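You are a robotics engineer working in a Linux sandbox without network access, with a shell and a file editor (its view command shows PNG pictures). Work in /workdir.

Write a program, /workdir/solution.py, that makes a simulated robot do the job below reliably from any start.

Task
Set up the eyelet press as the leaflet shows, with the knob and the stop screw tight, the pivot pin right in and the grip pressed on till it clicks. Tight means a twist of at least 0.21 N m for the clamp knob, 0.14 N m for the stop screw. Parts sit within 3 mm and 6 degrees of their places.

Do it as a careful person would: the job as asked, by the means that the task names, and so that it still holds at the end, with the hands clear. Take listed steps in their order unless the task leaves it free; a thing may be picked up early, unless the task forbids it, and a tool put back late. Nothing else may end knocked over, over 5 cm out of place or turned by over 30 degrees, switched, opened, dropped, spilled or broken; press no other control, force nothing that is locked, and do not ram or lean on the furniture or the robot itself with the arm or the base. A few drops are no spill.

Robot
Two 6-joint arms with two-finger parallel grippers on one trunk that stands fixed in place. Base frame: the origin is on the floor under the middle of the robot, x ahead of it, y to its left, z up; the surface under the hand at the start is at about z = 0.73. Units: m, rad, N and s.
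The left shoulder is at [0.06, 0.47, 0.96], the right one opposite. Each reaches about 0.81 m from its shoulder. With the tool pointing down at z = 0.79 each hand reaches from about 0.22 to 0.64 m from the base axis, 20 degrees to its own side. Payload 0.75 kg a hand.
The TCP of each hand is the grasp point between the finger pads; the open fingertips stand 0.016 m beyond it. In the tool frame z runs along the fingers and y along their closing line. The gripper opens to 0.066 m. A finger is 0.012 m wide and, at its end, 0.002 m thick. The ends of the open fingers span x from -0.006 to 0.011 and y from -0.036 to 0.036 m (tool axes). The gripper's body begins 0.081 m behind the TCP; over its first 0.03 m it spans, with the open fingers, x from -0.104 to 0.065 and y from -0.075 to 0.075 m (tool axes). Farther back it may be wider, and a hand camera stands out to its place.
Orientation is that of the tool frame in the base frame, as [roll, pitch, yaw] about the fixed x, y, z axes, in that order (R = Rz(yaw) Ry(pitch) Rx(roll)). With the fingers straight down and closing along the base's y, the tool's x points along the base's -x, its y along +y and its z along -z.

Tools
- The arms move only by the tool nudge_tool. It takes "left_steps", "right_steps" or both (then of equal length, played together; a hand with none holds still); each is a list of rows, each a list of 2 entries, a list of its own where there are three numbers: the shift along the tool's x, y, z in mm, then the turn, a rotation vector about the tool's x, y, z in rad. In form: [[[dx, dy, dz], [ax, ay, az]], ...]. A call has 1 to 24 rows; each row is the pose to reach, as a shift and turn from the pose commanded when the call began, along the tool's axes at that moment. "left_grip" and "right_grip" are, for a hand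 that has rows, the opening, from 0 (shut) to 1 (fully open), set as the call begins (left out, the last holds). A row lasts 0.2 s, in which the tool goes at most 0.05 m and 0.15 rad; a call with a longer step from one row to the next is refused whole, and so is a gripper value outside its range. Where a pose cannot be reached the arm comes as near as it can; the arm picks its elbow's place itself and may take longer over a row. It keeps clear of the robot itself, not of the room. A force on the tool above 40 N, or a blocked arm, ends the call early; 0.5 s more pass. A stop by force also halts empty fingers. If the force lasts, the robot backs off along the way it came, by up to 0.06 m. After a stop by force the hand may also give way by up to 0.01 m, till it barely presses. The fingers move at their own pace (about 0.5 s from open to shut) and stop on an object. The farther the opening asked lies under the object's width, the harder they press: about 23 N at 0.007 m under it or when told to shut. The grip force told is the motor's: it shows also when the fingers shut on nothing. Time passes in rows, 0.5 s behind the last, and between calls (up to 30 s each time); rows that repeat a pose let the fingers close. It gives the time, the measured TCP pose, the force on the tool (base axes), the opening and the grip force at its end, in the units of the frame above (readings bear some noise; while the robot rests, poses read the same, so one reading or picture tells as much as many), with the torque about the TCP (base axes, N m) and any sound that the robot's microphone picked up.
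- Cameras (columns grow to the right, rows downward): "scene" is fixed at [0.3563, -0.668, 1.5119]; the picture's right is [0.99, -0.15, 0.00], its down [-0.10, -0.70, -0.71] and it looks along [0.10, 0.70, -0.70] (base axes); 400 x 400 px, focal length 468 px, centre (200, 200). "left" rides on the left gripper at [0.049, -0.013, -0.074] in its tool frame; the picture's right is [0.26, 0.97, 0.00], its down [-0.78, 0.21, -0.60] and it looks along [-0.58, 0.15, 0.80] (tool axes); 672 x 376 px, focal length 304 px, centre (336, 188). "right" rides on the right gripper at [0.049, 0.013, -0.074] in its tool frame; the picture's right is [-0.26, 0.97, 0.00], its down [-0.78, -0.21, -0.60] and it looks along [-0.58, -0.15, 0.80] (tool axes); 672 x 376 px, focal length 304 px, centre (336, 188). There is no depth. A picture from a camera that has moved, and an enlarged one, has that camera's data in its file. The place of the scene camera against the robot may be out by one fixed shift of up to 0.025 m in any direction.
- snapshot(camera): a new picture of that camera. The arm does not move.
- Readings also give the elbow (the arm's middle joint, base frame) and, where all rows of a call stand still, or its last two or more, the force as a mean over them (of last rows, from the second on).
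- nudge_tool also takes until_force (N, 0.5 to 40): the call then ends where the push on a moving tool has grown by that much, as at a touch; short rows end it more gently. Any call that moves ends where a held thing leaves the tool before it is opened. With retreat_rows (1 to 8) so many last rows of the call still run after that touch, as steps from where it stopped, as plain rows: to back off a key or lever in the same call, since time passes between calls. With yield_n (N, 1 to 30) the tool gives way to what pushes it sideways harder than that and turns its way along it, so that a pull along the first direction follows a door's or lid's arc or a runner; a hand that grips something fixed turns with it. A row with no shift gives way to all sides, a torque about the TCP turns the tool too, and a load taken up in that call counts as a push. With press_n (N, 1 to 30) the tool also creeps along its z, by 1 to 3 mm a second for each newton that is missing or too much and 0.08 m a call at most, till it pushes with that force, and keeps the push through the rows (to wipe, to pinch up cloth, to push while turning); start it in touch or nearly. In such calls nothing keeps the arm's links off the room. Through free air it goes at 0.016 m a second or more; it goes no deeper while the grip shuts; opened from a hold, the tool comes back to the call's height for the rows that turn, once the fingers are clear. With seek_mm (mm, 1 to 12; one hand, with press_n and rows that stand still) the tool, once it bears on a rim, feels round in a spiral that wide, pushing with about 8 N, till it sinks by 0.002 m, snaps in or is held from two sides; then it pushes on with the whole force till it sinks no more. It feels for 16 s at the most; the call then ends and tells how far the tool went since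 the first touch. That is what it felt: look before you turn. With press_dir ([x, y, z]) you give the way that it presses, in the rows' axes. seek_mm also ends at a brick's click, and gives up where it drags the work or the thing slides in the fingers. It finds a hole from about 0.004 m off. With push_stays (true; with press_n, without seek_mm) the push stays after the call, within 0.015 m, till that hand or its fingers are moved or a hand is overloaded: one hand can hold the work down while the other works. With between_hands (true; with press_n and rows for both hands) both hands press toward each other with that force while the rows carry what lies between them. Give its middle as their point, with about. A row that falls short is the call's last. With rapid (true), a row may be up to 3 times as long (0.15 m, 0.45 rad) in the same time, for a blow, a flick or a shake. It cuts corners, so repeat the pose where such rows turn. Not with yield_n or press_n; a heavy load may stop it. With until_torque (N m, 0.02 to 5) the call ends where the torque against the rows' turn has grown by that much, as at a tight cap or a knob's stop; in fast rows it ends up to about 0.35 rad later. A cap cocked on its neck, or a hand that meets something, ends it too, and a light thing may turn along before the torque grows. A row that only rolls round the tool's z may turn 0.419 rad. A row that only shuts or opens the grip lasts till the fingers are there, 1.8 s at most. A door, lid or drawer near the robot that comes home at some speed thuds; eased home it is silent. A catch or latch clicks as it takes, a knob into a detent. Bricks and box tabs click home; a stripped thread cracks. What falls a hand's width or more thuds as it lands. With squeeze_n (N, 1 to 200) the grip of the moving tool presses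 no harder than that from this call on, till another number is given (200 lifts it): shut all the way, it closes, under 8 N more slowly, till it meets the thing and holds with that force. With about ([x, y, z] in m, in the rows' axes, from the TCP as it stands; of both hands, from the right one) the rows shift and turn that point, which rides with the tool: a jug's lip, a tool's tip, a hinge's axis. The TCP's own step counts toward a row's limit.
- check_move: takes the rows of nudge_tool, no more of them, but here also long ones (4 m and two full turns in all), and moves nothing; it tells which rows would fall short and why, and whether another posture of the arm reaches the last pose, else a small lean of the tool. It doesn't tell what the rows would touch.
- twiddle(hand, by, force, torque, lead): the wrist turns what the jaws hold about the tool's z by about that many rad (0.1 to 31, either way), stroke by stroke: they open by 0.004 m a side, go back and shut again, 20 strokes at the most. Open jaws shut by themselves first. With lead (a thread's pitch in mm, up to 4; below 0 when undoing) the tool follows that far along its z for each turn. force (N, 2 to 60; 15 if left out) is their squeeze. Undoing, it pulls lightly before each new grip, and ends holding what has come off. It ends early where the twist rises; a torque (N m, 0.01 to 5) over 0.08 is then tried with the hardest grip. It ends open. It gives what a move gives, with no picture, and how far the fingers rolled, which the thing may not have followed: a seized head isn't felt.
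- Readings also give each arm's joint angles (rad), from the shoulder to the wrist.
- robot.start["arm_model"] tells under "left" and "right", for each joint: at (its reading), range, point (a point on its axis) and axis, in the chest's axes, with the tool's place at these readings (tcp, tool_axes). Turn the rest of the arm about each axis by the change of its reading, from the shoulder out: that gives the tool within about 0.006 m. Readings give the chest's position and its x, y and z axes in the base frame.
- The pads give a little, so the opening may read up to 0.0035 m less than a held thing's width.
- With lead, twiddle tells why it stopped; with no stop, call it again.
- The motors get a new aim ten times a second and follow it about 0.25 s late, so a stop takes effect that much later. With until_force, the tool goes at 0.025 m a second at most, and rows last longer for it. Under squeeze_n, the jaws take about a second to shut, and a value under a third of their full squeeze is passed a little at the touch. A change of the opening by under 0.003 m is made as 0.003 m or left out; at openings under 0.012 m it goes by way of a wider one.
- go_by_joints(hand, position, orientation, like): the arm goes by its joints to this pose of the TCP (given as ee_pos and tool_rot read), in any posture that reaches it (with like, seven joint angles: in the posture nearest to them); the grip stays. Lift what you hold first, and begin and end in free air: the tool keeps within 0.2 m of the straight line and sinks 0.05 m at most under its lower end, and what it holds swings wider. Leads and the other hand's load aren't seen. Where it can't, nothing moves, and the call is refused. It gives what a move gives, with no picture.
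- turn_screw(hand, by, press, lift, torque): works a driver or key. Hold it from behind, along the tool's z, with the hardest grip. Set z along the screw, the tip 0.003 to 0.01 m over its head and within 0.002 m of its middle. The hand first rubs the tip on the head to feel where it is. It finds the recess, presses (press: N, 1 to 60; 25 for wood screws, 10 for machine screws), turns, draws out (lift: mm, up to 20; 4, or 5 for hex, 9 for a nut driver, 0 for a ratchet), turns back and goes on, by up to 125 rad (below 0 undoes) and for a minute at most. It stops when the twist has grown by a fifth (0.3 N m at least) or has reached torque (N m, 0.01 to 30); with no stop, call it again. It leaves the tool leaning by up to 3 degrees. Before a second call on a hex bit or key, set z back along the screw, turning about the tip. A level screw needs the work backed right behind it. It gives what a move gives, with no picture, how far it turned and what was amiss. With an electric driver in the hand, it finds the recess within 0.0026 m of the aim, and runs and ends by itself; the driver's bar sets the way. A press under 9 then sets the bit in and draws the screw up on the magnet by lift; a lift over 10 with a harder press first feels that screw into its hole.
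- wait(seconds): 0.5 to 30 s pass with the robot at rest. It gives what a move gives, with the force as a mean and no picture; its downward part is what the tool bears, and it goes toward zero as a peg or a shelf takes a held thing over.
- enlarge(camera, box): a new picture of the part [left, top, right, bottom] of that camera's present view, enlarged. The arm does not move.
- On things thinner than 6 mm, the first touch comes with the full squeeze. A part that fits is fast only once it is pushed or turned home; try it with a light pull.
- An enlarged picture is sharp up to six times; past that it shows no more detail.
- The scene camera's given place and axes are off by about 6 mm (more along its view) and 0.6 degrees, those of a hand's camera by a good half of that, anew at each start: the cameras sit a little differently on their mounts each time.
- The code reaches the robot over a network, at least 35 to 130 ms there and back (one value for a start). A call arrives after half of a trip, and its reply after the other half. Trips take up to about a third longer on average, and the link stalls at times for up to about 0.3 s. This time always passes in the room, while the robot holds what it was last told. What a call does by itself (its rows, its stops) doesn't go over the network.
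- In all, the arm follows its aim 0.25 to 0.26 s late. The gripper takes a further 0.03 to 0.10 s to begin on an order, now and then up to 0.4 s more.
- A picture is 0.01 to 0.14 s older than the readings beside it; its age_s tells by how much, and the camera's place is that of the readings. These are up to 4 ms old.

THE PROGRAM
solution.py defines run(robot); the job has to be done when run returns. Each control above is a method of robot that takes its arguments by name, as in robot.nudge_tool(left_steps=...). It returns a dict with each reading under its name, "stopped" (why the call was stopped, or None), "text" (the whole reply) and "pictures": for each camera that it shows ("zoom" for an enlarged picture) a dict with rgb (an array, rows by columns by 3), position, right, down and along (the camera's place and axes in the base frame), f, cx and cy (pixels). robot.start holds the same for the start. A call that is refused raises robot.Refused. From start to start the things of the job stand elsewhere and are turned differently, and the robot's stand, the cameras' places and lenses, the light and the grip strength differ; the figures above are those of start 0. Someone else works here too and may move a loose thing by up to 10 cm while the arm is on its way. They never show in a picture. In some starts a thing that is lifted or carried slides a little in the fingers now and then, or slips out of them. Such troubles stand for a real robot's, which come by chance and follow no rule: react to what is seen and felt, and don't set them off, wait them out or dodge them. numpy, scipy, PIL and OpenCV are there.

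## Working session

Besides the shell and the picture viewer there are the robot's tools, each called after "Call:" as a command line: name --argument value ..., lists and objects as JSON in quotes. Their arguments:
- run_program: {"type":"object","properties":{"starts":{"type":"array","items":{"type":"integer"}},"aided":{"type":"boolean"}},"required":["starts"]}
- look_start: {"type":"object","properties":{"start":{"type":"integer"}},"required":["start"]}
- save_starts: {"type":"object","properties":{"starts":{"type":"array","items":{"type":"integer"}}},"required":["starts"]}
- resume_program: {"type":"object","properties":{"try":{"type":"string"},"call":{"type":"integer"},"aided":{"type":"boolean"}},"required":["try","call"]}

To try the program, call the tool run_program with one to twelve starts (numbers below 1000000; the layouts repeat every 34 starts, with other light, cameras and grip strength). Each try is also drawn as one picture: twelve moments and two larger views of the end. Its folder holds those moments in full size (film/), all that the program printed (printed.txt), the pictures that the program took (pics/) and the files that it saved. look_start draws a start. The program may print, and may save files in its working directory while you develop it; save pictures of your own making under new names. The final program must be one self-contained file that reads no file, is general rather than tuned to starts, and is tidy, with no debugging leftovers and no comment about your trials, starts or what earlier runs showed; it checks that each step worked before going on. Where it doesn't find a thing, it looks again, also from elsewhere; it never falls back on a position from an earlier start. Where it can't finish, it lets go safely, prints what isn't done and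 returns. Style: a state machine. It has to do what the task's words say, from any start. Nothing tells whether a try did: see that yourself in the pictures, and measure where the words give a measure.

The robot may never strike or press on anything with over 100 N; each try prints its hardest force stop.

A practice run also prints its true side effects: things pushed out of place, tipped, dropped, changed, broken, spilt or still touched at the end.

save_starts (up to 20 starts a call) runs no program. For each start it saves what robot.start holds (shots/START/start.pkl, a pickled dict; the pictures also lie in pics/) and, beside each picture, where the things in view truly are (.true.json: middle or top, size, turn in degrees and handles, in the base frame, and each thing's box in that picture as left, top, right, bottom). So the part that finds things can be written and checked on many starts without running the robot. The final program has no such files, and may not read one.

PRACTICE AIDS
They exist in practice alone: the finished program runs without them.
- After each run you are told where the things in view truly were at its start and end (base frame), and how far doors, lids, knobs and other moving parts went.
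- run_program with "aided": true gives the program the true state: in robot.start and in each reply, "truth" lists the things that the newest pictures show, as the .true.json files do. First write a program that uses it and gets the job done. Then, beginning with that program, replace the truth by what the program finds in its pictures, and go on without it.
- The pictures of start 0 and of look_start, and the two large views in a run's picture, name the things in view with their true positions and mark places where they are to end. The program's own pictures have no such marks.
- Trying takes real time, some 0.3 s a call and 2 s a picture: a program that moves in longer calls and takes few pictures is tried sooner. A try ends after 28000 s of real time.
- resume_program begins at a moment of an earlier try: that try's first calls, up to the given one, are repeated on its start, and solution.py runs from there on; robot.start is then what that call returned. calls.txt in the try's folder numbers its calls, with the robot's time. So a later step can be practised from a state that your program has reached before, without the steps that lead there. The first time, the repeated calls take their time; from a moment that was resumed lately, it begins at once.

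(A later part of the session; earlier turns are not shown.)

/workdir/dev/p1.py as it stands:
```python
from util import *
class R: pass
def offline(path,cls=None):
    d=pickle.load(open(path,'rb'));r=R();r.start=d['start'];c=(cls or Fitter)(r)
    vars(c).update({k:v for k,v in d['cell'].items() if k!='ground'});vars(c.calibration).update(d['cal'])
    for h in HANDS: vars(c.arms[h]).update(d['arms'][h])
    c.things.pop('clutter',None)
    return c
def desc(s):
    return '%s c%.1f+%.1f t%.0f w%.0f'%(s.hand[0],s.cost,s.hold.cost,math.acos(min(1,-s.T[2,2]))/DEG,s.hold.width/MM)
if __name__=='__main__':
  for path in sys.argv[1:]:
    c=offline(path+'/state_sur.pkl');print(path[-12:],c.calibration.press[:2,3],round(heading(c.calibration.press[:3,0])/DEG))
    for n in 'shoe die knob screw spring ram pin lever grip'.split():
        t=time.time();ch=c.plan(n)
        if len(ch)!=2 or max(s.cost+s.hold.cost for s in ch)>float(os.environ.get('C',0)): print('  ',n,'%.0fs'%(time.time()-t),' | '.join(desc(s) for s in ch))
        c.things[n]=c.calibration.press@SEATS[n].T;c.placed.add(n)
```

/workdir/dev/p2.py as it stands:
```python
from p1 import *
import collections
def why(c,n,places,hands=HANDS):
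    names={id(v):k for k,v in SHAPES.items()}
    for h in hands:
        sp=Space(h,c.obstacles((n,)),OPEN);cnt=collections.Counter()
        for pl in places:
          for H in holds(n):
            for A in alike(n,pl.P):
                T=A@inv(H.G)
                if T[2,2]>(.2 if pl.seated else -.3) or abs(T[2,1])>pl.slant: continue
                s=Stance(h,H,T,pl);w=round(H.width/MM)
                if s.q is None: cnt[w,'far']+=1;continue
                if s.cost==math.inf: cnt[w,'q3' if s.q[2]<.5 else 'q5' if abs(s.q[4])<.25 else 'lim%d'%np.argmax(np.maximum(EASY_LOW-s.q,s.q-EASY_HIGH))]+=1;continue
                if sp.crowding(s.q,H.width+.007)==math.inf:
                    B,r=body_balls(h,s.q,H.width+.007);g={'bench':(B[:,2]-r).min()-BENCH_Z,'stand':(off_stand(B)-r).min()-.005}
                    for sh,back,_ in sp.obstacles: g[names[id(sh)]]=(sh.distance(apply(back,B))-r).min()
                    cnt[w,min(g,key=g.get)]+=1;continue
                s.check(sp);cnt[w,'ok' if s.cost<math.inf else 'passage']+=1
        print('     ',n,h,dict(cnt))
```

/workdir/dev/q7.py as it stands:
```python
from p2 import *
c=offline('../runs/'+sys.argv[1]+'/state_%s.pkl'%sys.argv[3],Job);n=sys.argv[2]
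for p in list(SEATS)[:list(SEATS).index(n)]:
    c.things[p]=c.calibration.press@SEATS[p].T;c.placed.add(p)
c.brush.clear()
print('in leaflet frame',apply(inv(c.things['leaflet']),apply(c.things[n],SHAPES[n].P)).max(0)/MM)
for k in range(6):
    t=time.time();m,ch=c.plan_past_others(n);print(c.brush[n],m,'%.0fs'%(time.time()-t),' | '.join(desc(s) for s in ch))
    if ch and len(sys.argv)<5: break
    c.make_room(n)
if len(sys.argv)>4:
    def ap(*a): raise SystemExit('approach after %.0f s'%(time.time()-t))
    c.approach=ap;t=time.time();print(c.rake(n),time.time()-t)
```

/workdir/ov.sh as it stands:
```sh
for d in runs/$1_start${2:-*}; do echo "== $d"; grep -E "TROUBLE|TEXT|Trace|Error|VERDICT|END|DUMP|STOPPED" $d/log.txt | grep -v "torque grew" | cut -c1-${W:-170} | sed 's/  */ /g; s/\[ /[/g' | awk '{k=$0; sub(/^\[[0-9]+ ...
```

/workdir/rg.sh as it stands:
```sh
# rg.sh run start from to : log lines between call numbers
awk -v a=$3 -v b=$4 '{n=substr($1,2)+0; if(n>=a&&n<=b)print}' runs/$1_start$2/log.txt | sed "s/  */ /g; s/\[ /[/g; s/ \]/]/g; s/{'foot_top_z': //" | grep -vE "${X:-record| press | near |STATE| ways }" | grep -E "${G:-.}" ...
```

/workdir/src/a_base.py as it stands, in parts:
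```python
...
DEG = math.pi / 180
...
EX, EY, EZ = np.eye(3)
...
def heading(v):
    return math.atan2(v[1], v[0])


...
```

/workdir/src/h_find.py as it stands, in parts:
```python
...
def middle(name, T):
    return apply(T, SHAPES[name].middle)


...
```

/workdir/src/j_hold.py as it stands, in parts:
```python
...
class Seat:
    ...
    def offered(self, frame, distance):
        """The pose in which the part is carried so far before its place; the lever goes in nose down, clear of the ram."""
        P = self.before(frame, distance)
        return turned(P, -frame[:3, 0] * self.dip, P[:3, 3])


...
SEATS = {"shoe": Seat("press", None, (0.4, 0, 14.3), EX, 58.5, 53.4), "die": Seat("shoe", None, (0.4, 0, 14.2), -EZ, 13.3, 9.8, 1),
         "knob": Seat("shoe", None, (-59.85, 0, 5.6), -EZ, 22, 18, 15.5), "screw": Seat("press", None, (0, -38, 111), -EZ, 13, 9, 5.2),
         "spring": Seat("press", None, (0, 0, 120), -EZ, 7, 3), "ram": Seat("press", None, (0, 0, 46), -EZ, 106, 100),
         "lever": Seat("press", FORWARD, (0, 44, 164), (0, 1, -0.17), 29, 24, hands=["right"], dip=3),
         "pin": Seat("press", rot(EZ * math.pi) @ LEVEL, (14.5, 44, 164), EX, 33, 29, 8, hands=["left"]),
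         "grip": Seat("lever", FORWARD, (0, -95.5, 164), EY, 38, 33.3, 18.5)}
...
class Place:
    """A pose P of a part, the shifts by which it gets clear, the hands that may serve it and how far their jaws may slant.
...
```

Call:
run_program --starts '[251,252,253,254,255,256,257,258,259,260,261,262]' --aided true

```text
start 251: the program ran to its end; ended at 1999 s after 738 calls; force stops 0; side effects: none; picture: runs/069_start251/film.png
truly, at the start (base frame, m): die shoe middle [0.375, 0.177, 0.735], turned 56.0 degrees; eyelet die middle [0.334, 0.284, 0.742], turned -132.0 degrees; return spring middle [0.296, 0.148, 0.743], turned -63.0 degrees; press ram middle [0.486, 0.452, 0.797], turned -93.0 degrees; press lever middle [0.474, -0.103, 0.762], turned 150.0 degrees; pivot pin middle [0.396, -0.053, 0.755], turned -85.0 degrees; clamp knob middle [0.476, 0.268, 0.744], turned 6.0 degrees; stop screw middle [0.442, 0.31, 0.741], turned 103.0 degrees; lever grip middle [0.409, -0.158, 0.759], turned -85.0 degrees; lever rest middle [0.435, -0.11, 0.742], turned -85.0 degrees; tooling rack middle [0.423, 0.428, 0.752], turned -93.0 degrees; eyelet press leaflet middle [0.68, 0.094, 0.863], turned -90.0 degrees
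truly, at the end (base frame, m): die shoe middle [0.458, 0.111, 0.749], turned -84.0 degrees; eyelet die middle [0.491, 0.114, 0.756], turned 169.0 degrees; return spring middle [0.492, 0.114, 0.863], turned -54.0 degrees; press ram middle [0.492, 0.114, 0.831], turned 180.0 degrees; press lever middle [0.496, 0.075, 0.894], turned 96.0 degrees; pivot pin middle [0.478, 0.157, 0.894], turned -84.0 degrees; clamp knob middle [0.432, 0.108, 0.755], turned -110.0 degrees; stop screw middle [0.496, 0.077, 0.858], turned -150.0 degrees; lever grip middle [0.505, -0.013, 0.892], turned 7.0 degrees; rewind button middle [0.38, 0.651, 0.747], turned -84.0 degrees; brake ring middle [0.438, 0.657, 0.751], turned -84.0 degrees; small parts board middle [0.407, 0.679, 0.741], turned -84.0 degrees; spring drum middle [0.432, 0.709, 0.746], turned -84.0 degrees; tooling rack middle [0.423, 0.428, 0.752], turned -93.0 degrees; board cover middle [0.507, -0.467, 0.743], turned 6.0 degrees
Trouble while fitting the knob: the knob is not where it was
The press is set up.

start 252: the program ran to its end; ended at 2269 s after 847 calls; force stops 0; side effects: none; picture: runs/069_start252/film.png
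truly, at the start (base frame, m): die shoe middle [0.557, 0.176, 0.735], turned -2.0 degrees; eyelet die middle [0.269, 0.252, 0.754], turned 91.0 degrees; return spring middle [0.512, 0.153, 0.743], turned -41.0 degrees; press ram middle [0.403, 0.318, 0.797], turned -60.0 degrees; press lever middle [0.368, -0.252, 0.762], turned 130.0 degrees; pivot pin middle [0.311, -0.18, 0.755], turned -105.0 degrees; clamp knob middle [0.452, 0.097, 0.744], turned 5.0 degrees; stop screw middle [0.393, 0.134, 0.741], turned 58.0 degrees; lever grip middle [0.288, -0.282, 0.759], turned -105.0 degrees; lever rest middle [0.328, -0.246, 0.742], turned -105.0 degrees; tooling rack middle [0.363, 0.263, 0.752], turned -60.0 degrees
truly, at the end (base frame, m): die shoe middle [0.407, -0.047, 0.749], turned -86.0 degrees; eyelet die middle [0.44, -0.045, 0.756], turned -17.0 degrees; return spring middle [0.439, -0.044, 0.863], turned 3.0 degrees; press ram middle [0.44, -0.044, 0.831], turned -50.0 degrees; press lever middle [0.443, -0.083, 0.894], turned 96.0 degrees; pivot pin middle [0.428, -0.001, 0.894], turned -86.0 degrees; clamp knob middle [0.38, -0.048, 0.755], turned 114.0 degrees; stop screw middle [0.442, -0.082, 0.858], turned 174.0 degrees; lever grip middle [0.449, -0.172, 0.893], turned 7.0 degrees; small parts board middle [0.378, 0.523, 0.741], turned -86.0 degrees; brake ring middle [0.407, 0.5, 0.751], turned -86.0 degrees; board cover middle [0.432, -0.626, 0.743], turned 4.0 degrees; lower tape shell middle [0.299, 0.792, 0.74], turned -106.0 degrees
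Trouble while fitting the spring: the spring is not where it was
The press is set up.

start 253: the program ran to its end; ended at 2054 s after 730 calls; force stops 0; side effects: none; picture: runs/069_start253/film.png
truly, at the start (base frame, m): die shoe middle [0.499, 0.147, 0.735], turned -52.0 degrees; eyelet die middle [0.391, 0.29, 0.742], turned 137.0 degrees; return spring middle [0.363, 0.343, 0.743], turned 173.0 degrees; press ram middle [0.396, 0.483, 0.797], turned -88.0 degrees; press lever middle [0.371, -0.061, 0.762], turned 170.0 degrees; pivot pin middle [0.281, -0.042, 0.755], turned -65.0 degrees; clamp knob middle [0.437, 0.433, 0.744], turned 37.0 degrees; stop screw middle [0.308, 0.28, 0.741], turned -25.0 degrees; lever grip middle [0.329, -0.136, 0.759], turned -65.0 degrees; lever rest middle [0.337, -0.082, 0.742], turned -65.0 degrees; tooling rack middle [0.335, 0.452, 0.752], turned -88.0 degrees
truly, at the end (base frame, m): die shoe middle [0.352, 0.154, 0.749], turned -78.0 degrees; eyelet die middle [0.384, 0.161, 0.756], turned -74.0 degrees; press ram middle [0.384, 0.161, 0.831], turned -160.0 degrees; press lever middle [0.393, 0.123, 0.894], turned 96.0 degrees; pivot pin middle [0.365, 0.202, 0.894], turned -77.0 degrees; clamp knob middle [0.326, 0.148, 0.755], turned -163.0 degrees; stop screw middle [0.393, 0.124, 0.858], turned -145.0 degrees; lever grip middle [0.412, 0.036, 0.892], turned 15.0 degrees; tooling rack middle [0.335, 0.452, 0.752], turned -88.0 degrees; board cover middle [0.469, -0.414, 0.743], turned 13.0 degrees
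Trouble while fitting the die: the left arm was stopped: the held thing left the tool
The press is set up.

start 254: the program ran to its end; ended at 2038 s after 735 calls; force stops 0; side effects: none; picture: runs/069_start254/film.png
truly, at the start (base frame, m): die shoe middle [0.262, 0.138, 0.735], turned -110.0 degrees; eyelet die middle [0.489, 0.12, 0.742], turned 151.0 degrees; return spring middle [0.279, 0.376, 0.74], turned 98.0 degrees; press ram middle [0.449, 0.462, 0.797], turned -81.0 degrees; press lever middle [0.509, -0.101, 0.762], turned 160.0 degrees; pivot pin middle [0.424, -0.067, 0.755], turned -75.0 degrees; clamp knob middle [0.484, 0.314, 0.744], turned 178.0 degrees; stop screw middle [0.366, 0.413, 0.753], turned -170.0 degrees; lever grip middle [0.454, -0.167, 0.759], turned -75.0 degrees; lever rest middle [0.472, -0.116, 0.742], turned -75.0 degrees; tooling rack middle [0.392, 0.424, 0.752], turned -81.0 degrees
truly, at the end (base frame, m): die shoe middle [0.371, 0.103, 0.749], turned -84.0 degrees; eyelet die middle [0.404, 0.106, 0.756], turned -68.0 degrees; return spring middle [0.405, 0.107, 0.863], turned 140.0 degrees; press ram middle [0.404, 0.107, 0.831], turned -157.0 degrees; press lever middle [0.408, 0.067, 0.894], turned 96.0 degrees; pivot pin middle [0.39, 0.149, 0.894], turned -84.0 degrees; clamp knob middle [0.344, 0.1, 0.755], turned -168.0 degrees; stop screw middle [0.408, 0.069, 0.858], turned -157.0 degrees; lever grip middle [0.418, -0.021, 0.892], turned 9.0 degrees; board cover middle [0.422, -0.475, 0.743], turned 6.0 degrees; tooling rack middle [0.392, 0.424, 0.752], turned -81.0 degrees
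The press is set up.

start 255: the program ran to its end; ended at 1886 s after 661 calls; force stops 0; side effects: none; picture: runs/069_start255/film.png
truly, at the start (base frame, m): die shoe middle [0.242, 0.116, 0.735], turned 52.0 degrees; eyelet die middle [0.419, 0.479, 0.742], turned -79.0 degrees; return spring middle [0.24, 0.051, 0.743], turned -115.0 degrees; press ram middle [0.329, 0.451, 0.797], turned -72.0 degrees; press lever middle [0.452, -0.078, 0.762], turned 134.0 degrees; pivot pin middle [0.39, -0.009, 0.755], turned -101.0 degrees; clamp knob middle [0.426, 0.317, 0.744], turned 51.0 degrees; stop screw middle [0.291, 0.256, 0.741], turned 36.0 degrees; lever grip middle [0.374, -0.113, 0.759], turned -101.0 degrees; lever rest middle [0.411, -0.075, 0.742], turned -101.0 degrees; eyelet press leaflet middle [0.663, 0.163, 0.863], turned -87.0 degrees; tooling rack middle [0.279, 0.405, 0.752], turned -72.0 degrees
truly, at the end (base frame, m): die shoe middle [0.348, 0.107, 0.749], turned -78.0 degrees; eyelet die middle [0.38, 0.114, 0.756], turned -134.0 degrees; return spring middle [0.38, 0.114, 0.863], turned -168.0 degrees; press ram middle [0.38, 0.114, 0.831], turned -139.0 degrees; press lever middle [0.388, 0.076, 0.894], turned 114.0 degrees; pivot pin middle [0.362, 0.156, 0.894], turned -79.0 degrees; clamp knob middle [0.321, 0.102, 0.755], turned -159.0 degrees; stop screw middle [0.388, 0.077, 0.858], turned -144.0 degrees; lever grip middle [0.407, -0.011, 0.893], turned 14.0 degrees; tooling rack middle [0.279, 0.405, 0.752], turned -72.0 degrees; board cover middle [0.453, -0.463, 0.743], turned 12.0 degrees
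The press is set up.

start 256: the program ran to its end; ended at 3450 s after 1112 calls; force stops 0; side effects: ep pin on the floor; picture: runs/069_start256/film.png
truly, at the start (base frame, m): die shoe middle [0.298, 0.113, 0.735], turned -150.0 degrees; eyelet die middle [0.566, 0.295, 0.742], turned -76.0 degrees; return spring middle [0.307, 0.372, 0.743], turned 60.0 degrees; press ram middle [0.499, 0.352, 0.797], turned -92.0 degrees; press lever middle [0.391, -0.096, 0.762], turned 170.0 degrees; pivot pin middle [0.301, -0.076, 0.755], turned -66.0 degrees; clamp knob middle [0.457, 0.246, 0.744], turned -54.0 degrees; stop screw middle [0.4, 0.209, 0.741], turned 77.0 degrees; lever grip middle [0.347, -0.17, 0.759], turned -66.0 degrees; tooling rack middle [0.436, 0.327, 0.752], turned -92.0 degrees; lever rest middle [0.356, -0.117, 0.742], turned -66.0 degrees; rewind button middle [0.399, 0.579, 0.747], turned -91.0 degrees
truly, at the end (base frame, m): die shoe middle [0.412, 0.033, 0.749], turned -91.0 degrees; eyelet die middle [0.445, 0.033, 0.756], turned 45.0 degrees; return spring middle [0.445, 0.032, 0.863], turned 102.0 degrees; press ram middle [0.445, 0.033, 0.831], turned -175.0 degrees; press lever middle [0.391, -0.096, 0.762], turned 168.0 degrees; clamp knob middle [0.385, 0.034, 0.755], turned 125.0 degrees; stop screw middle [0.444, -0.005, 0.858], turned -176.0 degrees; lever grip middle [0.347, -0.17, 0.759], turned -67.0 degrees; board cover middle [0.39, -0.546, 0.743], turned -1.0 degrees; brake ring middle [0.457, 0.578, 0.751], turned -91.0 degrees; small parts board middle [0.429, 0.603, 0.741], turned -91.0 degrees
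Trouble while fitting the die: the left arm was stopped: the held thing left the tool
Trouble while fitting the screw: the screw has slipped out
Trouble while fitting the lever: the left arm was stopped: the held thing left the tool
Trouble while fitting the lever: the pin was not found
Not fitted, or not confirmed: lever, pin, grip

start 257: the program ran to its end; ended at 2242 s after 802 calls; force stops 0; side effects: none; picture: runs/069_start257/film.png
truly, at the start (base frame, m): die shoe middle [0.505, -0.129, 0.735], turned -143.0 degrees; eyelet die middle [0.523, -0.198, 0.742], turned 89.0 degrees; return spring middle [0.236, 0.123, 0.743], turned 154.0 degrees; press ram middle [0.454, 0.077, 0.797], turned -119.0 degrees; press lever middle [0.492, -0.345, 0.762], turned -177.0 degrees; pivot pin middle [0.4, -0.346, 0.755], turned -52.0 degrees; clamp knob middle [0.456, -0.025, 0.744], turned -171.0 degrees; stop screw middle [0.408, -0.012, 0.741], turned 87.0 degrees; lever grip middle [0.467, -0.427, 0.759], turned -52.0 degrees; tooling rack middle [0.386, 0.083, 0.752], turned -119.0 degrees; lever rest middle [0.463, -0.373, 0.742], turned -52.0 degrees; brake ring middle [0.351, 0.362, 0.751], turned -83.0 degrees; rewind button middle [0.293, 0.355, 0.747], turned -83.0 degrees; eyelet press leaflet middle [0.726, -0.169, 0.863], turned -82.0 degrees; small parts board middle [0.32, 0.383, 0.741], turned -83.0 degrees
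truly, at the end (base frame, m): die shoe middle [0.377, -0.184, 0.749], turned -84.0 degrees; eyelet die middle [0.409, -0.18, 0.756], turned -15.0 degrees; return spring middle [0.41, -0.18, 0.863], turned 115.0 degrees; press ram middle [0.41, -0.181, 0.831], turned -36.0 degrees; press lever middle [0.415, -0.219, 0.894], turned 96.0 degrees; pivot pin middle [0.396, -0.137, 0.894], turned -84.0 degrees; clamp knob middle [0.35, -0.187, 0.755], turned 111.0 degrees; stop screw middle [0.414, -0.218, 0.858], turned -134.0 degrees; lever grip middle [0.425, -0.307, 0.893], turned 9.0 degrees; small parts board middle [0.32, 0.383, 0.741], turned -83.0 degrees; rewind button middle [0.293, 0.355, 0.747], turned -83.0 degrees; board cover middle [0.431, -0.762, 0.743], turned 7.0 degrees; lever rest middle [0.463, -0.373, 0.742], turned -52.0 degrees
The press is set up.

start 258: the program ran to its end; ended at 2108 s after 779 calls; force stops 0; side effects: none; picture: runs/069_start258/film.png
truly, at the start (base frame, m): die shoe middle [0.306, 0.36, 0.735], turned 156.0 degrees; eyelet die middle [0.526, 0.155, 0.742], turned 34.0 degrees; press ram middle [0.519, 0.389, 0.797], turned -89.0 degrees; press lever middle [0.438, -0.142, 0.762], turned 145.0 degrees; pivot pin middle [0.364, -0.086, 0.755], turned -90.0 degrees; clamp knob middle [0.58, 0.192, 0.744], turned -167.0 degrees; stop screw middle [0.442, 0.232, 0.741], turned -171.0 degrees; lever grip middle [0.367, -0.191, 0.759], turned -90.0 degrees; lever rest middle [0.397, -0.146, 0.742], turned -90.0 degrees; tooling rack middle [0.457, 0.359, 0.752], turned -89.0 degrees; eyelet press leaflet middle [0.719, 0.021, 0.863], turned -105.0 degrees
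truly, at the end (base frame, m): die shoe middle [0.399, 0.071, 0.749], turned -98.0 degrees; eyelet die middle [0.431, 0.067, 0.756], turned 148.0 degrees; return spring middle [0.431, 0.067, 0.863], turned 176.0 degrees; press ram middle [0.431, 0.067, 0.831], turned -170.0 degrees; press lever middle [0.426, 0.028, 0.894], turned 84.0 degrees; pivot pin middle [0.428, 0.112, 0.894], turned -98.0 degrees; clamp knob middle [0.372, 0.075, 0.755], turned -165.0 degrees; stop screw middle [0.427, 0.029, 0.858], turned -160.0 degrees; lever grip middle [0.415, -0.06, 0.893], turned 162.0 degrees; board cover middle [0.31, -0.502, 0.743], turned -8.0 degrees; rewind button middle [0.45, 0.614, 0.747], turned -98.0 degrees; brake ring middle [0.507, 0.607, 0.751], turned -98.0 degrees; small parts board middle [0.483, 0.635, 0.741], turned -98.0 degrees; spring drum middle [0.514, 0.659, 0.746], turned -98.0 degrees
Trouble while fitting the ram: the ram has slipped out
The press is set up.

start 259: the program ran to its end; ended at 2327 s after 875 calls; force stops 0; side effects: none; picture: runs/069_start259/film.png
truly, at the start (base frame, m): die shoe middle [0.364, 0.291, 0.735], turned -172.0 degrees; eyelet die middle [0.644, 0.072, 0.742], turned 134.0 degrees; return spring middle [0.449, -0.032, 0.757], turned 59.0 degrees; press ram middle [0.599, 0.202, 0.797], turned -91.0 degrees; press lever middle [0.516, -0.239, 0.762], turned 164.0 degrees; pivot pin middle [0.429, -0.211, 0.755], turned -71.0 degrees; clamp knob middle [0.562, 0.341, 0.744], turned 69.0 degrees; stop screw middle [0.572, 0.092, 0.738], turned -120.0 degrees; lever grip middle [0.466, -0.309, 0.759], turned -71.0 degrees; lever rest middle [0.48, -0.257, 0.742], turned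 -71.0 degrees; tooling rack middle [0.536, 0.175, 0.752], turned -91.0 degrees
truly, at the end (base frame, m): die shoe middle [0.496, -0.028, 0.749], turned -85.0 degrees; eyelet die middle [0.529, -0.025, 0.756], turned -149.0 degrees; return spring middle [0.528, -0.025, 0.863], turned -96.0 degrees; press ram middle [0.529, -0.025, 0.831], turned 92.0 degrees; press lever middle [0.533, -0.063, 0.894], turned 106.0 degrees; pivot pin middle [0.515, 0.019, 0.894], turned -85.0 degrees; clamp knob middle [0.469, -0.03, 0.755], turned 154.0 degrees; stop screw middle [0.532, -0.062, 0.858], turned 63.0 degrees; lever grip middle [0.542, -0.151, 0.893], turned 96.0 degrees; small parts board middle [0.449, 0.541, 0.741], turned -84.0 degrees; brake ring middle [0.479, 0.518, 0.751], turned -84.0 degrees; lower tape shell middle [0.361, 0.807, 0.74], turned -104.0 degrees; board cover middle [0.54, -0.606, 0.743], turned 6.0 degrees
Trouble while fitting the shoe: the shoe is not where it was
Trouble while fitting the screw: there is no way to handle the screw
The press is set up.

start 260: the program ran to its end; ended at 267 s after 102 calls; force stops 0; side effects: none; picture: runs/069_start260/film.png
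truly, at the start (base frame, m): die shoe middle [0.227, 0.089, 0.735], turned -101.0 degrees; return spring middle [0.276, 0.256, 0.755], turned -16.0 degrees; press ram middle [0.38, 0.23, 0.797], turned -91.0 degrees; press lever middle [0.326, -0.269, 0.762], turned 124.0 degrees; pivot pin middle [0.277, -0.191, 0.755], turned -111.0 degrees; clamp knob middle [0.474, 0.208, 0.744], turned 37.0 degrees; stop screw middle [0.325, 0.107, 0.741], turned 143.0 degrees; lever grip middle [0.243, -0.29, 0.759], turned -111.0 degrees; eyelet press leaflet middle [0.529, -0.103, 0.863], turned -89.0 degrees; lever rest middle [0.287, -0.259, 0.742], turned -111.0 degrees; tooling rack middle [0.317, 0.204, 0.752], turned -91.0 degrees
truly, at the end (base frame, m): die shoe middle [0.227, 0.089, 0.735], turned -101.0 degrees; eyelet die middle [0.282, -0.003, 0.742], turned -53.0 degrees; return spring middle [0.276, 0.256, 0.755], turned -16.0 degrees; press ram middle [0.38, 0.23, 0.797], turned -91.0 degrees; press lever middle [0.326, -0.269, 0.762], turned 124.0 degrees; pivot pin middle [0.277, -0.191, 0.755], turned -111.0 degrees; clamp knob middle [0.474, 0.208, 0.744], turned 37.0 degrees; stop screw middle [0.325, 0.107, 0.741], turned 143.0 degrees; lever grip middle [0.243, -0.29, 0.759], turned -111.0 degrees; board cover middle [0.318, -0.654, 0.743], turned 0.0 degrees; brake ring middle [0.37, 0.471, 0.751], turned -90.0 degrees; small parts board middle [0.343, 0.496, 0.741], turned -90.0 degrees; lower tape shell middle [0.282, 0.77, 0.74], turned -110.0 degrees; sewing tape leaflet middle [0.597, 0.665, 0.863], turned -90.0 degrees; tape spool middle [0.331, 0.849, 0.737], turned -75.0 degrees
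Trouble while fitting the shoe: there is no way to handle the shoe
Not fitted, or not confirmed: shoe, die, knob, screw, spring, ram, lever, pin, grip

start 261: the program ran to its end; ended at 2209 s after 800 calls; force stops 0; side effects: none; picture: runs/069_start261/film.png
truly, at the start (base frame, m): die shoe middle [0.523, 0.155, 0.735], turned 173.0 degrees; eyelet die middle [0.444, 0.232, 0.756], turned 30.0 degrees; return spring middle [0.275, 0.124, 0.743], turned 5.0 degrees; press ram middle [0.375, 0.523, 0.797], turned -56.0 degrees; press lever middle [0.37, -0.057, 0.762], turned 154.0 degrees; pivot pin middle [0.289, -0.013, 0.755], turned -81.0 degrees; clamp knob middle [0.368, 0.352, 0.744], turned 15.0 degrees; stop screw middle [0.326, 0.462, 0.754], turned -86.0 degrees; lever grip middle [0.309, -0.116, 0.759], turned -81.0 degrees; lever rest middle [0.331, -0.067, 0.742], turned -81.0 degrees; tooling rack middle [0.339, 0.465, 0.752], turned -56.0 degrees; eyelet press leaflet middle [0.678, 0.285, 0.863], turned -85.0 degrees
truly, at the end (base frame, m): die shoe middle [0.396, 0.157, 0.749], turned -76.0 degrees; eyelet die middle [0.428, 0.165, 0.756], turned -151.0 degrees; return spring middle [0.428, 0.165, 0.863], turned -20.0 degrees; press ram middle [0.428, 0.165, 0.831], turned -138.0 degrees; press lever middle [0.438, 0.127, 0.894], turned 108.0 degrees; pivot pin middle [0.408, 0.205, 0.894], turned -76.0 degrees; clamp knob middle [0.37, 0.15, 0.755], turned -158.0 degrees; stop screw middle [0.438, 0.128, 0.858], turned -124.0 degrees; lever grip middle [0.46, 0.041, 0.892], turned 16.0 degrees; tooling rack middle [0.34, 0.466, 0.752], turned -56.0 degrees
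Trouble while fitting the lever: there is no way to handle the lever
The press is set up.

start 262: the program ran to its end; ended at 2162 s after 800 calls; force stops 1, the hardest at 44 N; side effects: none; picture: runs/069_start262/film.png
truly, at the start (base frame, m): die shoe middle [0.39, 0.061, 0.735], turned -77.0 degrees; eyelet die middle [0.275, -0.027, 0.742], turned -166.0 degrees; return spring middle [0.291, 0.275, 0.743], turned 147.0 degrees; press ram middle [0.402, 0.191, 0.797], turned -74.0 degrees; press lever middle [0.412, -0.285, 0.762], turned 119.0 degrees; pivot pin middle [0.371, -0.203, 0.755], turned -116.0 degrees; clamp knob middle [0.431, 0.242, 0.744], turned -167.0 degrees; stop screw middle [0.427, 0.122, 0.753], turned 118.0 degrees; lever grip middle [0.328, -0.298, 0.759], turned -117.0 degrees; tooling rack middle [0.35, 0.148, 0.752], turned -74.0 degrees; lever rest middle [0.374, -0.271, 0.742], turned -116.0 degrees; rewind button middle [0.283, 0.444, 0.747], turned -77.0 degrees
truly, at the end (base frame, m): die shoe middle [0.423, -0.083, 0.749], turned -77.0 degrees; eyelet die middle [0.455, -0.075, 0.756], turned 97.0 degrees; return spring middle [0.456, -0.075, 0.863], turned 122.0 degrees; press ram middle [0.456, -0.076, 0.831], turned -17.0 degrees; press lever middle [0.464, -0.114, 0.894], turned 102.0 degrees; pivot pin middle [0.437, -0.035, 0.894], turned -77.0 degrees; clamp knob middle [0.397, -0.089, 0.755], turned 167.0 degrees; stop screw middle [0.464, -0.113, 0.858], turned 146.0 degrees; lever grip middle [0.483, -0.201, 0.892], turned 15.0 degrees; brake ring middle [0.34, 0.457, 0.751], turned -77.0 degrees; small parts board middle [0.307, 0.475, 0.741], turned -77.0 degrees;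 lower tape shell middle [0.187, 0.729, 0.74], turned -97.0 degrees; sewing tape leaflet middle [0.517, 0.696, 0.863], turned -77.0 degrees; tape spool middle [0.218, 0.817, 0.737], turned -62.0 degrees
Trouble while fitting the knob: the knob is not where it was
Trouble while fitting the screw: there is no way to handle the screw
Trouble while fitting the screw: the fingers missed the screw
The press is set up.
```

```bash
cd /workdir && W=120 bash ov.sh 069 256 | head -12; cd dev; timeout 400 python q7.py 069_start260 shoe sur r;  python - <<'E'
from p2 import *
for r in ('069_start260','066_start22','066_start56'):
    c=offline('../runs/'+r+'/state_sur.pkl',Job)
    print(r,'press',c.calibration.press[:3,3],heading(c.calibration.press[:3,0])/DEG,{n:np.round(middle(n,c.things[n])[:2],3) for n in ('shoe','die','screw','rack')})
E
```

```text
== runs/069_start256
[72] DUMP sur real 140 robot 72
[120] STOPPED nudge_tool stopped in row 7 (left hand): the held thing left the tool; the commanded pose is now the measu
[122] TROUBLE the left arm was stopped: the held thing left the tool 
[403] STOPPED nudge_tool stopped in row 7 (left hand): the held thing left the tool; the commanded pose is now the measu
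[405] TROUBLE the screw has slipped out 
[653] STOPPED nudge_tool stopped in row 8 (left hand): the held thing left the tool; the commanded pose is now the measu
[654] TEXT ['heard: thud']
[655] TROUBLE the left arm was stopped: the held thing left the tool 
[727] TROUBLE the pin was not found 
   (x7)
[1112] VERDICT shoe [3 -4 -1] die [3 -4 -1] knob [3 -3 -1] screw [3 -4 -1] spring [4 -5 -1] ram [4 -4 -1] lever [
in leaflet frame [-149.29  224.85    9.49]
0 die 4s l c0.6+0.5 t10 w22 | l c1.0+0.5 t10 w22
0.0015 die 4s l c0.6+0.5 t10 w22 | l c1.0+0.5 t10 w22
0.003 die 4s l c0.6+0.5 t10 w22 | l c1.0+0.5 t10 w22
0.0045000000000000005 die 4s l c0.6+0.5 t10 w22 | l c1.0+0.5 t10 w22
0.006 die 4s l c0.6+0.5 t10 w22 | l c1.0+0.5 t10 w22
0.006 die 4s l c0.6+0.5 t10 w22 | l c1.0+0.5 t10 w22
False 0.2275376319885254
069_start260 press [ 0.37 -0.07  0.73] -0.024282140983624693 {'shoe': array([0.23, 0.09]), 'die': array([0.23, 0.09]), 'screw': array([0.32, 0.11]), 'rack': array([0.32, 0.21])}
066_start22 press [ 0.37 -0.07  0.73] -0.07745078291551546 {'shoe': array([0.23, 0.09]), 'die': array([0.23, 0.09]), 'screw': array([0.32, 0.11]), 'rack': array([0.32, 0.21])}
066_start56 press [ 0.37 -0.07  0.73] -0.023865811034458735 {'shoe': array([0.23, 0.09]), 'die': array([0.23, 0.09]), 'screw': array([0.32, 0.11]), 'rack': array([0.32, 0.21])}
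```

```bash
cd /workdir && G="PLAN|TROUBLE|rake" W=130 bash rg.sh 069 260 0 200 | head -14; G="PLAN|TROUBLE|rake" W=130 bash rg.sh 066 22 0 140 | head; cd dev; cat q6.py; timeout 300 python q6.py ../runs/069_start260 shoe end | head -20
```

```text
[79] PLAN die l c0.6+0.5 t10 | l c1.0+0.5 t10
[99] PLAN shoe 
[99] TROUBLE there is no way to handle the shoe 
[99] PLAN shoe 
[99] TROUBLE there is no way to handle the shoe 
[99] PLAN shoe 
[99] TROUBLE there is no way to handle the shoe 
[99] PLAN shoe 
[99] TROUBLE there is no way to handle the shoe 
[99] PLAN shoe 
[99] TROUBLE there is no way to handle the shoe 
[99] PLAN shoe 
[99] TROUBLE there is no way to handle the shoe 
[99] PLAN shoe 
[71] PLAN die l c0.4+0.9 t10 | l c0.7+0.9 t10
[91] PLAN shoe l c2.6+1.4 t30 | l c3.3+1.4 t30 | r c7.3+1.2 t10 | r c7.1+1.2 t10
[101] PLAN shoe l c3.0+0.0 t30 | r c7.3+1.2 t10 | r c7.1+1.2 t10
[112] PLAN shoe r c7.2+1.2 t10 | r c7.1+1.2 t10
[124] PLAN shoe r c7.8+0.0 t9
from p2 import *
c=offline(sys.argv[1]+'/state_%s.pkl'%sys.argv[3],Job);n=sys.argv[2]
for p in list(SEATS)[:list(SEATS).index(n)]:
    c.things[p]=c.calibration.press@SEATS[p].T;c.placed.add(p)
DEPTHS['screw']=(7,11.5,13.5)
pl=c.resting_place(n);why(c,n,[pl]);names={id(v):k for k,v in SHAPES.items()}
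for h in HANDS:
    sp=Space(h,c.obstacles((n,)),OPEN);out=[]
    for H in holds(n):
        for A in alike(n,pl.P,5):
            T=A@inv(H.G);q=inverse(h,T)
            if q is None or T[2,2]>-.1 or not comfortable(q): continue
            B,r=body_balls(h,q,H.width+.007);g={'bench':(B[:,2]-r).min()-BENCH_Z}
            for sh,back,_ in sp.obstacles: g[names[id(sh)]]=(sh.distance(apply(back,B))-r).min()
            out.append((round(min(g.values())/MM,1),round(math.acos(min(1,-T[2,2]))/DEG),round(H.width/MM),round(H.cost,1),round(T[2,1],2),np.round(T[:3,2],2),{k:round(float(v)/MM,1) for k,v in g.items() if v<.003}))
    out.sort(key=lambda o:-o[0])
    for o in out[:8]: print(h,*o)
      shoe left {(30, 'lim1'): 10, (30, 'stand'): 97, (30, 'bench'): 5, (30, 'ok'): 31, (30, 'screw'): 2, (30, 'press'): 7}
      shoe right {(30, 'far'): 47, (30, 'q3'): 11, (30, 'lim1'): 25, (30, 'stand'): 61, (30, 'ok'): 8}
left 3.5 50 30 1.7 -0.0 [ 0.75 -0.14 -0.64] {}
left 3.5 50 30 5.7 0.0 [-0.75  0.14 -0.64] {}
left 3.5 50 30 3.7 -0.0 [ 0.75 -0.14 -0.64] {}
left 3.5 50 30 7.7 0.0 [-0.75  0.14 -0.64] {}
left 3.5 50 30 1.7 -0.0 [ 0.75 -0.14 -0.64] {}
left 3.5 50 30 2.7 -0.0 [ 0.75 -0.14 -0.64] {}
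left 3.4 40 30 1.5 -0.0 [ 0.63 -0.12 -0.77] {}
left 3.4 40 30 5.5 0.0 [-0.63  0.12 -0.77] {}
right 3.3 30 30 1.4 -0.0 [ 0.49 -0.09 -0.87] {}
right 3.3 30 30 3.4 -0.0 [ 0.49 -0.09 -0.87] {}
right 3.3 30 30 1.4 -0.0 [ 0.49 -0.09 -0.87] {}
right 3.3 30 30 2.4 -0.0 [ 0.49 -0.09 -0.87] {}
right 3.2 20 30 1.3 -0.0 [ 0.34 -0.06 -0.94] {}
right 3.2 20 30 3.3 -0.0 [ 0.34 -0.06 -0.94] {}
right 3.2 20 30 7.3 0.0 [-0.34  0.06 -0.94] {}
right 3.2 20 30 1.3 -0.0 [ 0.34 -0.06 -0.94] {}
```

```bash
cd /workdir/dev; cat p2.py | head -40; python - <<'E'
from p2 import *
np.set_printoptions(precision=4)
for r in ('069_start260','066_start22','066_start56'):
    c=offline('../runs/'+r+'/state_%s.pkl'%('end' if '260' in r else 'sur'),Job)
    print(r,'press',c.calibration.press[:3,3],c.calibration.press[:3,2])
    s=SEATS['shoe'];fr=c.calibration.press
    for rel in (.015,.025,.035):
        out=fr[:3,:3]@s.way*(rel-s.entry)
        why(c,'shoe',[Place(s.offered(fr,rel),[out,out+EZ*.02],s.hands,slant=2,seated=True)])
print(vars(SEATS['shoe']))
E
sed -n 1,44p ../src/j_hold.py; sed -n 88,200p ../src/j_hold.py
```

```text
from p1 import *
import collections
def why(c,n,places,hands=HANDS):
    names={id(v):k for k,v in SHAPES.items()}
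    for h in hands:
        sp=Space(h,c.obstacles((n,)),OPEN);cnt=collections.Counter()
        for pl in places:
          for H in holds(n):
            for A in alike(n,pl.P):
                T=A@inv(H.G)
                if T[2,2]>(.2 if pl.seated else -.3) or abs(T[2,1])>pl.slant: continue
                s=Stance(h,H,T,pl);w=round(H.width/MM)
                if s.q is None: cnt[w,'far']+=1;continue
                if s.cost==math.inf: cnt[w,'q3' if s.q[2]<.5 else 'q5' if abs(s.q[4])<.25 else 'lim%d'%np.argmax(np.maximum(EASY_LOW-s.q,s.q-EASY_HIGH))]+=1;continue
                if sp.crowding(s.q,H.width+.007)==math.inf:
                    B,r=body_balls(h,s.q,H.width+.007);g={'bench':(B[:,2]-r).min()-BENCH_Z,'stand':(off_stand(B)-r).min()-.005}
                    for sh,back,_ in sp.obstacles: g[names[id(sh)]]=(sh.distance(apply(back,B))-r).min()
                    cnt[w,min(g,key=g.get)]+=1;continue
                s.check(sp);cnt[w,'ok' if s.cost<math.inf else 'passage']+=1
        print('     ',n,h,dict(cnt))
069_start260 press [ 0.3663 -0.0717  0.73  ] [0. 0. 1.]
      shoe left {(30, 'far'): 67, (30, 'lim1'): 11, (30, 'stand'): 33, (30, 'press'): 18, (30, 'passage'): 15, (30, 'q3'): 7, (30, 'ok'): 1}
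      shoe right {(30, 'far'): 8, (30, 'stand'): 41, (30, 'lim1'): 8, (30, 'leaflet'): 5, (30, 'press'): 70, (30, 'passage'): 15, (30, 'q3'): 4, (30, 'ok'): 1}
      shoe left {(30, 'far'): 62, (30, 'lim1'): 10, (30, 'stand'): 36, (30, 'q3'): 8, (30, 'ok'): 6, (30, 'press'): 14, (30, 'passage'): 16}
      shoe right {(30, 'q3'): 3, (30, 'stand'): 44, (30, 'lim1'): 11, (30, 'leaflet'): 3, (30, 'press'): 64, (30, 'ok'): 6, (30, 'passage'): 16, (30, 'far'): 5}
      shoe left {(30, 'far'): 59, (30, 'lim1'): 12, (30, 'stand'): 42, (30, 'q3'): 6, (30, 'ok'): 10, (30, 'press'): 11, (30, 'passage'): 12}
      shoe right {(30, 'lim1'): 13, (30, 'stand'): 50, (30, 'press'): 60, (30, 'ok'): 10, (30, 'passage'): 12, (30, 'far'): 3, (30, 'leaflet'): 2, (30, 'q3'): 2}
066_start22 press [ 0.3665 -0.072   0.7301] [0. 0. 1.]
      shoe left {(30, 'far'): 68, (30, 'lim1'): 12, (30, 'stand'): 33, (30, 'press'): 17, (30, 'passage'): 14, (30, 'q3'): 6, (30, 'ok'): 2}
      shoe right {(30, 'far'): 8, (30, 'stand'): 41, (30, 'lim1'): 8, (30, 'leaflet'): 5, (30, 'press'): 70, (30, 'passage'): 14, (30, 'q3'): 4, (30, 'ok'): 2}
      shoe left {(30, 'far'): 63, (30, 'lim1'): 11, (30, 'stand'): 36, (30, 'ok'): 7, (30, 'press'): 13, (30, 'passage'): 15, (30, 'q3'): 7}
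      shoe right {(30, 'q3'): 3, (30, 'stand'): 44, (30, 'lim1'): 10, (30, 'leaflet'): 4, (30, 'press'): 64, (30, 'ok'): 7, (30, 'passage'): 15, (30, 'far'): 5}
      shoe left {(30, 'far'): 59, (30, 'lim1'): 12, (30, 'stand'): 42, (30, 'q3'): 6, (30, 'ok'): 11, (30, 'press'): 11, (30, 'passage'): 11}
      shoe right {(30, 'lim1'): 12, (30, 'stand'): 50, (30, 'press'): 61, (30, 'ok'): 11, (30, 'passage'): 11, (30, 'far'): 3, (30, 'leaflet'): 2, (30, 'q3'): 2}
066_start56 press [ 0.3665 -0.0718  0.7301] [0. 0. 1.]
      shoe left {(30, 'far'): 67, (30, 'lim1'): 11, (30, 'stand'): 33, (30, 'press'): 18, (30, 'passage'): 14, (30, 'q3'): 7, (30, 'ok'): 2}
      shoe right {(30, 'far'): 8, (30, 'stand'): 41, (30, 'lim1'): 8, (30, 'leaflet'): 5, (30, 'press'): 70, (30, 'passage'): 14, (30, 'q3'): 4, (30, 'ok'): 2}
      shoe left {(30, 'far'): 62, (30, 'lim1'): 10, (30, 'stand'): 36, (30, 'q3'): 8, (30, 'ok'): 7, (30, 'press'): 14, (30, 'passage'): 15}
      shoe right {(30, 'q3'): 3, (30, 'stand'): 44, (30, 'lim1'): 11, (30, 'leaflet'): 3, (30, 'press'): 64, (30, 'ok'): 7, (30, 'passage'): 15, (30, 'far'): 5}
      shoe left {(30, 'far'): 59, (30, 'lim1'): 12, (30, 'stand'): 42, (30, 'q3'): 6, (30, 'ok'): 11, (30, 'press'): 11, (30, 'passage'): 11}
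      shoe right {(30, 'lim1'): 13, (30, 'stand'): 50, (30, 'press'): 60, (30, 'ok'): 11, (30, 'passage'): 11, (30, 'far'): 3, (30, 'leaflet'): 2, (30, 'q3'): 2}
{'host': 'press', 'T': array([[1.    , 0.    , 0.    , 0.0004],
       [0.    , 1.    , 0.    , 0.    ],
       [0.    , 0.    , 1.    , 0.0143],
       [0.    , 0.    , 0.    , 1.    ]]), 'way': array([1., 0., 0.]), 'hands': ('left', 'right'), 'entry': 0.0585, 'rim': 0.0534, 'release': 0.0, 'dip': 0.0}


# --------------------------------------------------------- choosing a grasp

class Seat:
    """A part's place in the press's frame, what it goes into and which way, and where (mm before the place) it does so."""

    def __init__(self, host, R, place, way, entry, rim, release=0, hands=HANDS, dip=0):
        self.host, self.T, self.way, self.hands = host, pose(R, np.multiply(place, MM)), unit(way), hands
        self.entry, self.rim, self.release, self.dip = entry * MM, rim * MM, release * MM, dip * DEG

    def before(self, frame, distance):
        return frame @ shifted(self.T, -self.way * distance)

    def offered(self, frame, distance):
        """The pose in which the part is carried so far before its place; the lever goes in nose down, clear of the ram."""
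        P = self.before(frame, distance)
        return turned(P, -frame[:3, 0] * self.dip, P[:3, 3])


NOTCH = 7.5
FORWARD = rot(-EZ * 90 * DEG) @ LEVEL
SEATS = {"shoe": Seat("press", None, (0.4, 0, 14.3), EX, 58.5, 53.4), "die": Seat("shoe", None, (0.4, 0, 14.2), -EZ, 13.3, 9.8, 1),
         "knob": Seat("shoe", None, (-59.85, 0, 5.6), -EZ, 22, 18, 15.5), "screw": Seat("press", None, (0, -38, 111), -EZ, 13, 9, 5.2),
         "spring": Seat("press", None, (0, 0, 120), -EZ, 7, 3), "ram": Seat("press", None, (0, 0, 46), -EZ, 106, 100),
         "lever": Seat("press", FORWARD, (0, 44, 164), (0, 1, -0.17), 29, 24, hands=["right"], dip=3),
         "pin": Seat("press", rot(EZ * math.pi) @ LEVEL, (14.5, 44, 164), EX, 33, 29, 8, hands=["left"]),
         "grip": Seat("lever", FORWARD, (0, -95.5, 164), EY, 38, 33.3, 18.5)}
# Where each part may be pinched: how far along it (mm), its width there (mm), and the cost of that choice.
PINCHES = {"shoe": [(-50, 29.8, 0), (-60, 29.8, 2), (-35, 29.8, 0), (-20, 29.8, 1)],
           "die": [(15, 22, 0), (17.5, 22, 0.5), (12, 22, 1.5), (4, 12.3, 4)],
           "knob": [(32.5, 27.2, 0), (35.5, 27.2, 1.5), (29, 27.2, 2), (11, 5.4, 7)],
           "screw": [(28, 21.2, 0), (31, 21.2, 2), (12.5, 10.5, 5)], "spring": [(17, 21.5, 0)],
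           "ram": [(105, 26, 0), (70, 13.9, 4)], "lever": [(78, 12.1, 0), (92, 12.1, 3), (82, 15.3, 1), (95, 15.3, 2)],
           "pin": [(39.5, 17.8, 0), (43, 17.8, 1.5)], "grip": [(31, 21.3, 0), (42, 21.3, 2)]}
REARS = {"shoe": pose(rot(-EY * 90 * DEG), (-0.086, 0, 0.005)), "pin": pose(None, (0, 0, 0.047)), "grip": pose(None, (0, 0, 0.064))}
END_ON = {"shoe": 0, "spring": 0, "die": 1, "lever": 20}
ODD_LEANS = {"shoe": (-15, -5, 5, 15), "die": (-55, 55)}
DEPTHS = {"shoe": (13,), "lever": (7, 11.5, 13.5)}
FINGERTIP, RAKE_RUN_UP = np.array([2, 0, 16.5]) * MM, 0.014


class Hold:
    """A way to hold a part: the part's pose G in the tool's frame, and its width between the fingers.
def alike(name, T, step=15):
    """All the poses in which a part looks the same as in T."""
    if name not in TURNED:
        return [T] + [spun(T, math.pi)] * (name == "lever")
    R = rot(EZ * heading(T[:3, 2])) @ rot(EY * math.acos(np.clip(T[2, 2], -1, 1)))
    poses = [pose(R @ rot(EZ * spin * DEG), T[:3, 3]) for spin in np.arange(0, 360, step)]
    return poses + [flipped(P) for P in poses if name == "spring"]


def matched(name, T, like):
    """Of the poses in which a part looks the same as in T, the one nearest to another."""
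    if name not in TURNED:
        return min(alike(name, T), key=lambda P: norm(gap(P, like)[1]))
    if name == "spring" and T[:3, 2] @ like[:3, 2] < 0:
        T = flipped(T)
    return pose(rot(swing(like[:3, 2], T[:3, 2])) @ like[:3, :3], T[:3, 3])


def squared(name, G):
    """A round part's pose in the tool's frame, spun so that its y lies along the fingers' closing line."""
    x = unit(np.cross(EY, G[:3, 2]))
    return pose(np.c_[x, np.cross(G[:3, 2], x), G[:3, 2]], G[:3, 3]) if name in TURNED else G


class Place:
    """A pose P of a part, the shifts by which it gets clear, the hands that may serve it and how far their jaws may slant.

    A part that is let go there comes to rest at the place that it settles to. The rival is where the other arm will be.
    The rolls are the angles by which closing jaws may turn the part about its length, and turn is how far it is to be screwed in.
    """

    def __init__(self, P, exits, hands=HANDS, slant=0.1, seated=False, goal=False, settles=None, rival=None, rolls=(0,), turn=0):
        self.P, self.exits, self.hands, self.slant, self.rival, self.rolls = P, exits, hands, slant, rival, rolls
        self.seated, self.goal, self.settles, self.turn = seated, goal or seated, settles or self, turn


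class Stance:
    """The tool's pose T where a hand takes a part from a place or leaves it there."""

    def __init__(self, hand, hold, T, place, roll=0.0):
        self.hand, self.hold, self.T, self.place, self.roll = hand, hold, T, place, roll
        self.q = inverse(hand, T)
        self.cost = strain(self.q, hold.slack) + (0 if place.seated else 8 * T[2, 1] ** 2) + 60 * roll ** 2
        self.checked, self.opening, self.back = False, OPEN, EZ

    def screwed(self, angle):
        """The stance after the part has been turned clockwise."""
        return Stance(self.hand, self.hold, turned(self.T, -EZ * angle, self.place.P[:3, 3]), self.place)

    def passage(self, space, shifts, width):
        """The worst cost met when the tool is shifted so."""
        worst, last, slack = 0.0, self.q, self.hold.slack
        for d in shifts:
            q = inverse(self.hand, shifted(self.T, d))
            if not comfortable(q, slack) or np.abs(q - last).max() > 0.8:
                return math.inf
            worst, last = max(worst, space.crowding(q, width, self.hold.least) + strain(q, slack) - strain(self.q, slack)), q
            if worst == math.inf:
                break
        return worst

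    def blinded(self, space, name):
        """Whether a thing hides the part from the hand's camera while it is held before its seat."""
        T = shifted(self.T, self.place.exits[0])
        return any(shape.hides(apply(back @ T, [PINCH]), apply(back @ T, CAMERA[self.hand][:3, 3]), 0).any()
                   for shape, back, _ in space.obstacles if shape is SHAPES[name])

    def check(self, space):
        """Adds the cost of nearby things, and settles how wide the fingers open and how the empty hand comes and goes."""
        self.checked, space = True, copy.copy(space)
        space.rival, space.unbrushed = space.rival or self.place.rival, self.place.seated and SHAPES["press"]
        extra, self.opening = min((space.crowding(self.q, self.hold.width + play, self.hold.least) + cost, self.hold.width + play)
                                  for play, cost in ((0.02, 0), (0.012, 0.5), (0.007, 2)))
        if extra < math.inf:
            ways = [(-self.T[:3, 2], 0), (unit(EZ - self.T[:3, 1] * self.T[2, 1]), 0.7)]
            coming, self.back = min(((self.passage(space, np.outer((0.012, 0.03, 0.06), way), self.opening) + cost, way)
                                     for way, cost in ways), key=lambda option: option[0])
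            stops = [np.zeros(3)] + self.place.exits
            shifts = [d for a, b in zip(stops, stops[1:]) for d in np.linspace(a, b, int(norm(b - a) / 0.025) + 2)]
            extra += (coming + self.passage(space, shifts, self.hold.width)) / 2
            if self.place.seated and self.place.exits:
                extra += 4 * self.blinded(space, "press") + 10 * self.blinded(space, "knob")
            if self.place.turn:
                extra += self.screwed(self.place.turn).passage(space, stops[:1], self.opening) / 2
        self.cost += extra
        if self.place.seated:
            self.cost += max(self.cost - 5, 0)


def cheapest_chain(name, places, spaces, held=None):
    """The cost and the stances, taking and leaving by turns, that bring a part from the first place, or a hand, to a goal.

    Stances are checked against the surroundings only when they come into question.
    """
    grips = [held] * bool(held) + [(hand, hold) for hand in spaces for hold in holds(name)]
    table = {}
    for i, place in enumerate(places):
        poses = np.array([spun(A, roll) for A in alike(name, place.P) for roll in place.rolls])
        for k, (hand, hold) in enumerate(grips):
            served = hand in place.hands and (place.settles is place or hold.width < 0.014)
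            tools = poses[:len(poses) * served] @ inv(hold.G)
            slant = max(place.slant, 0.8 if held and k == 0 else 0)
            fit = np.flatnonzero((tools[:, 2, 2] < (0.2 if place.seated else -0.3)) & (np.abs(tools[:, 2, 1]) < slant))
            table[i, k] = sorted((Stance(hand, hold, tools[n], place, place.rolls[n % len(place.rolls)]) for n in fit),
                                 key=lambda stance: stance.cost)
    onward = np.array([math.inf if place.goal else 0 for place in places])
    source = [places.index(place.settles) for place in places]
    costs = np.array([[table[i, k][0].cost if table[i, k] else math.inf for k in range(len(grips))] for i in range(len(places))])
    fees = np.array([hold.cost + 7 for _, hold in grips])
    while True:
        in_hand = [np.r_[0, np.full(len(grips) - 1, math.inf)] if held else costs[0] + fees]
        lying = [(in_hand[0] + costs).min(1)]
        for _ in range(3):
```

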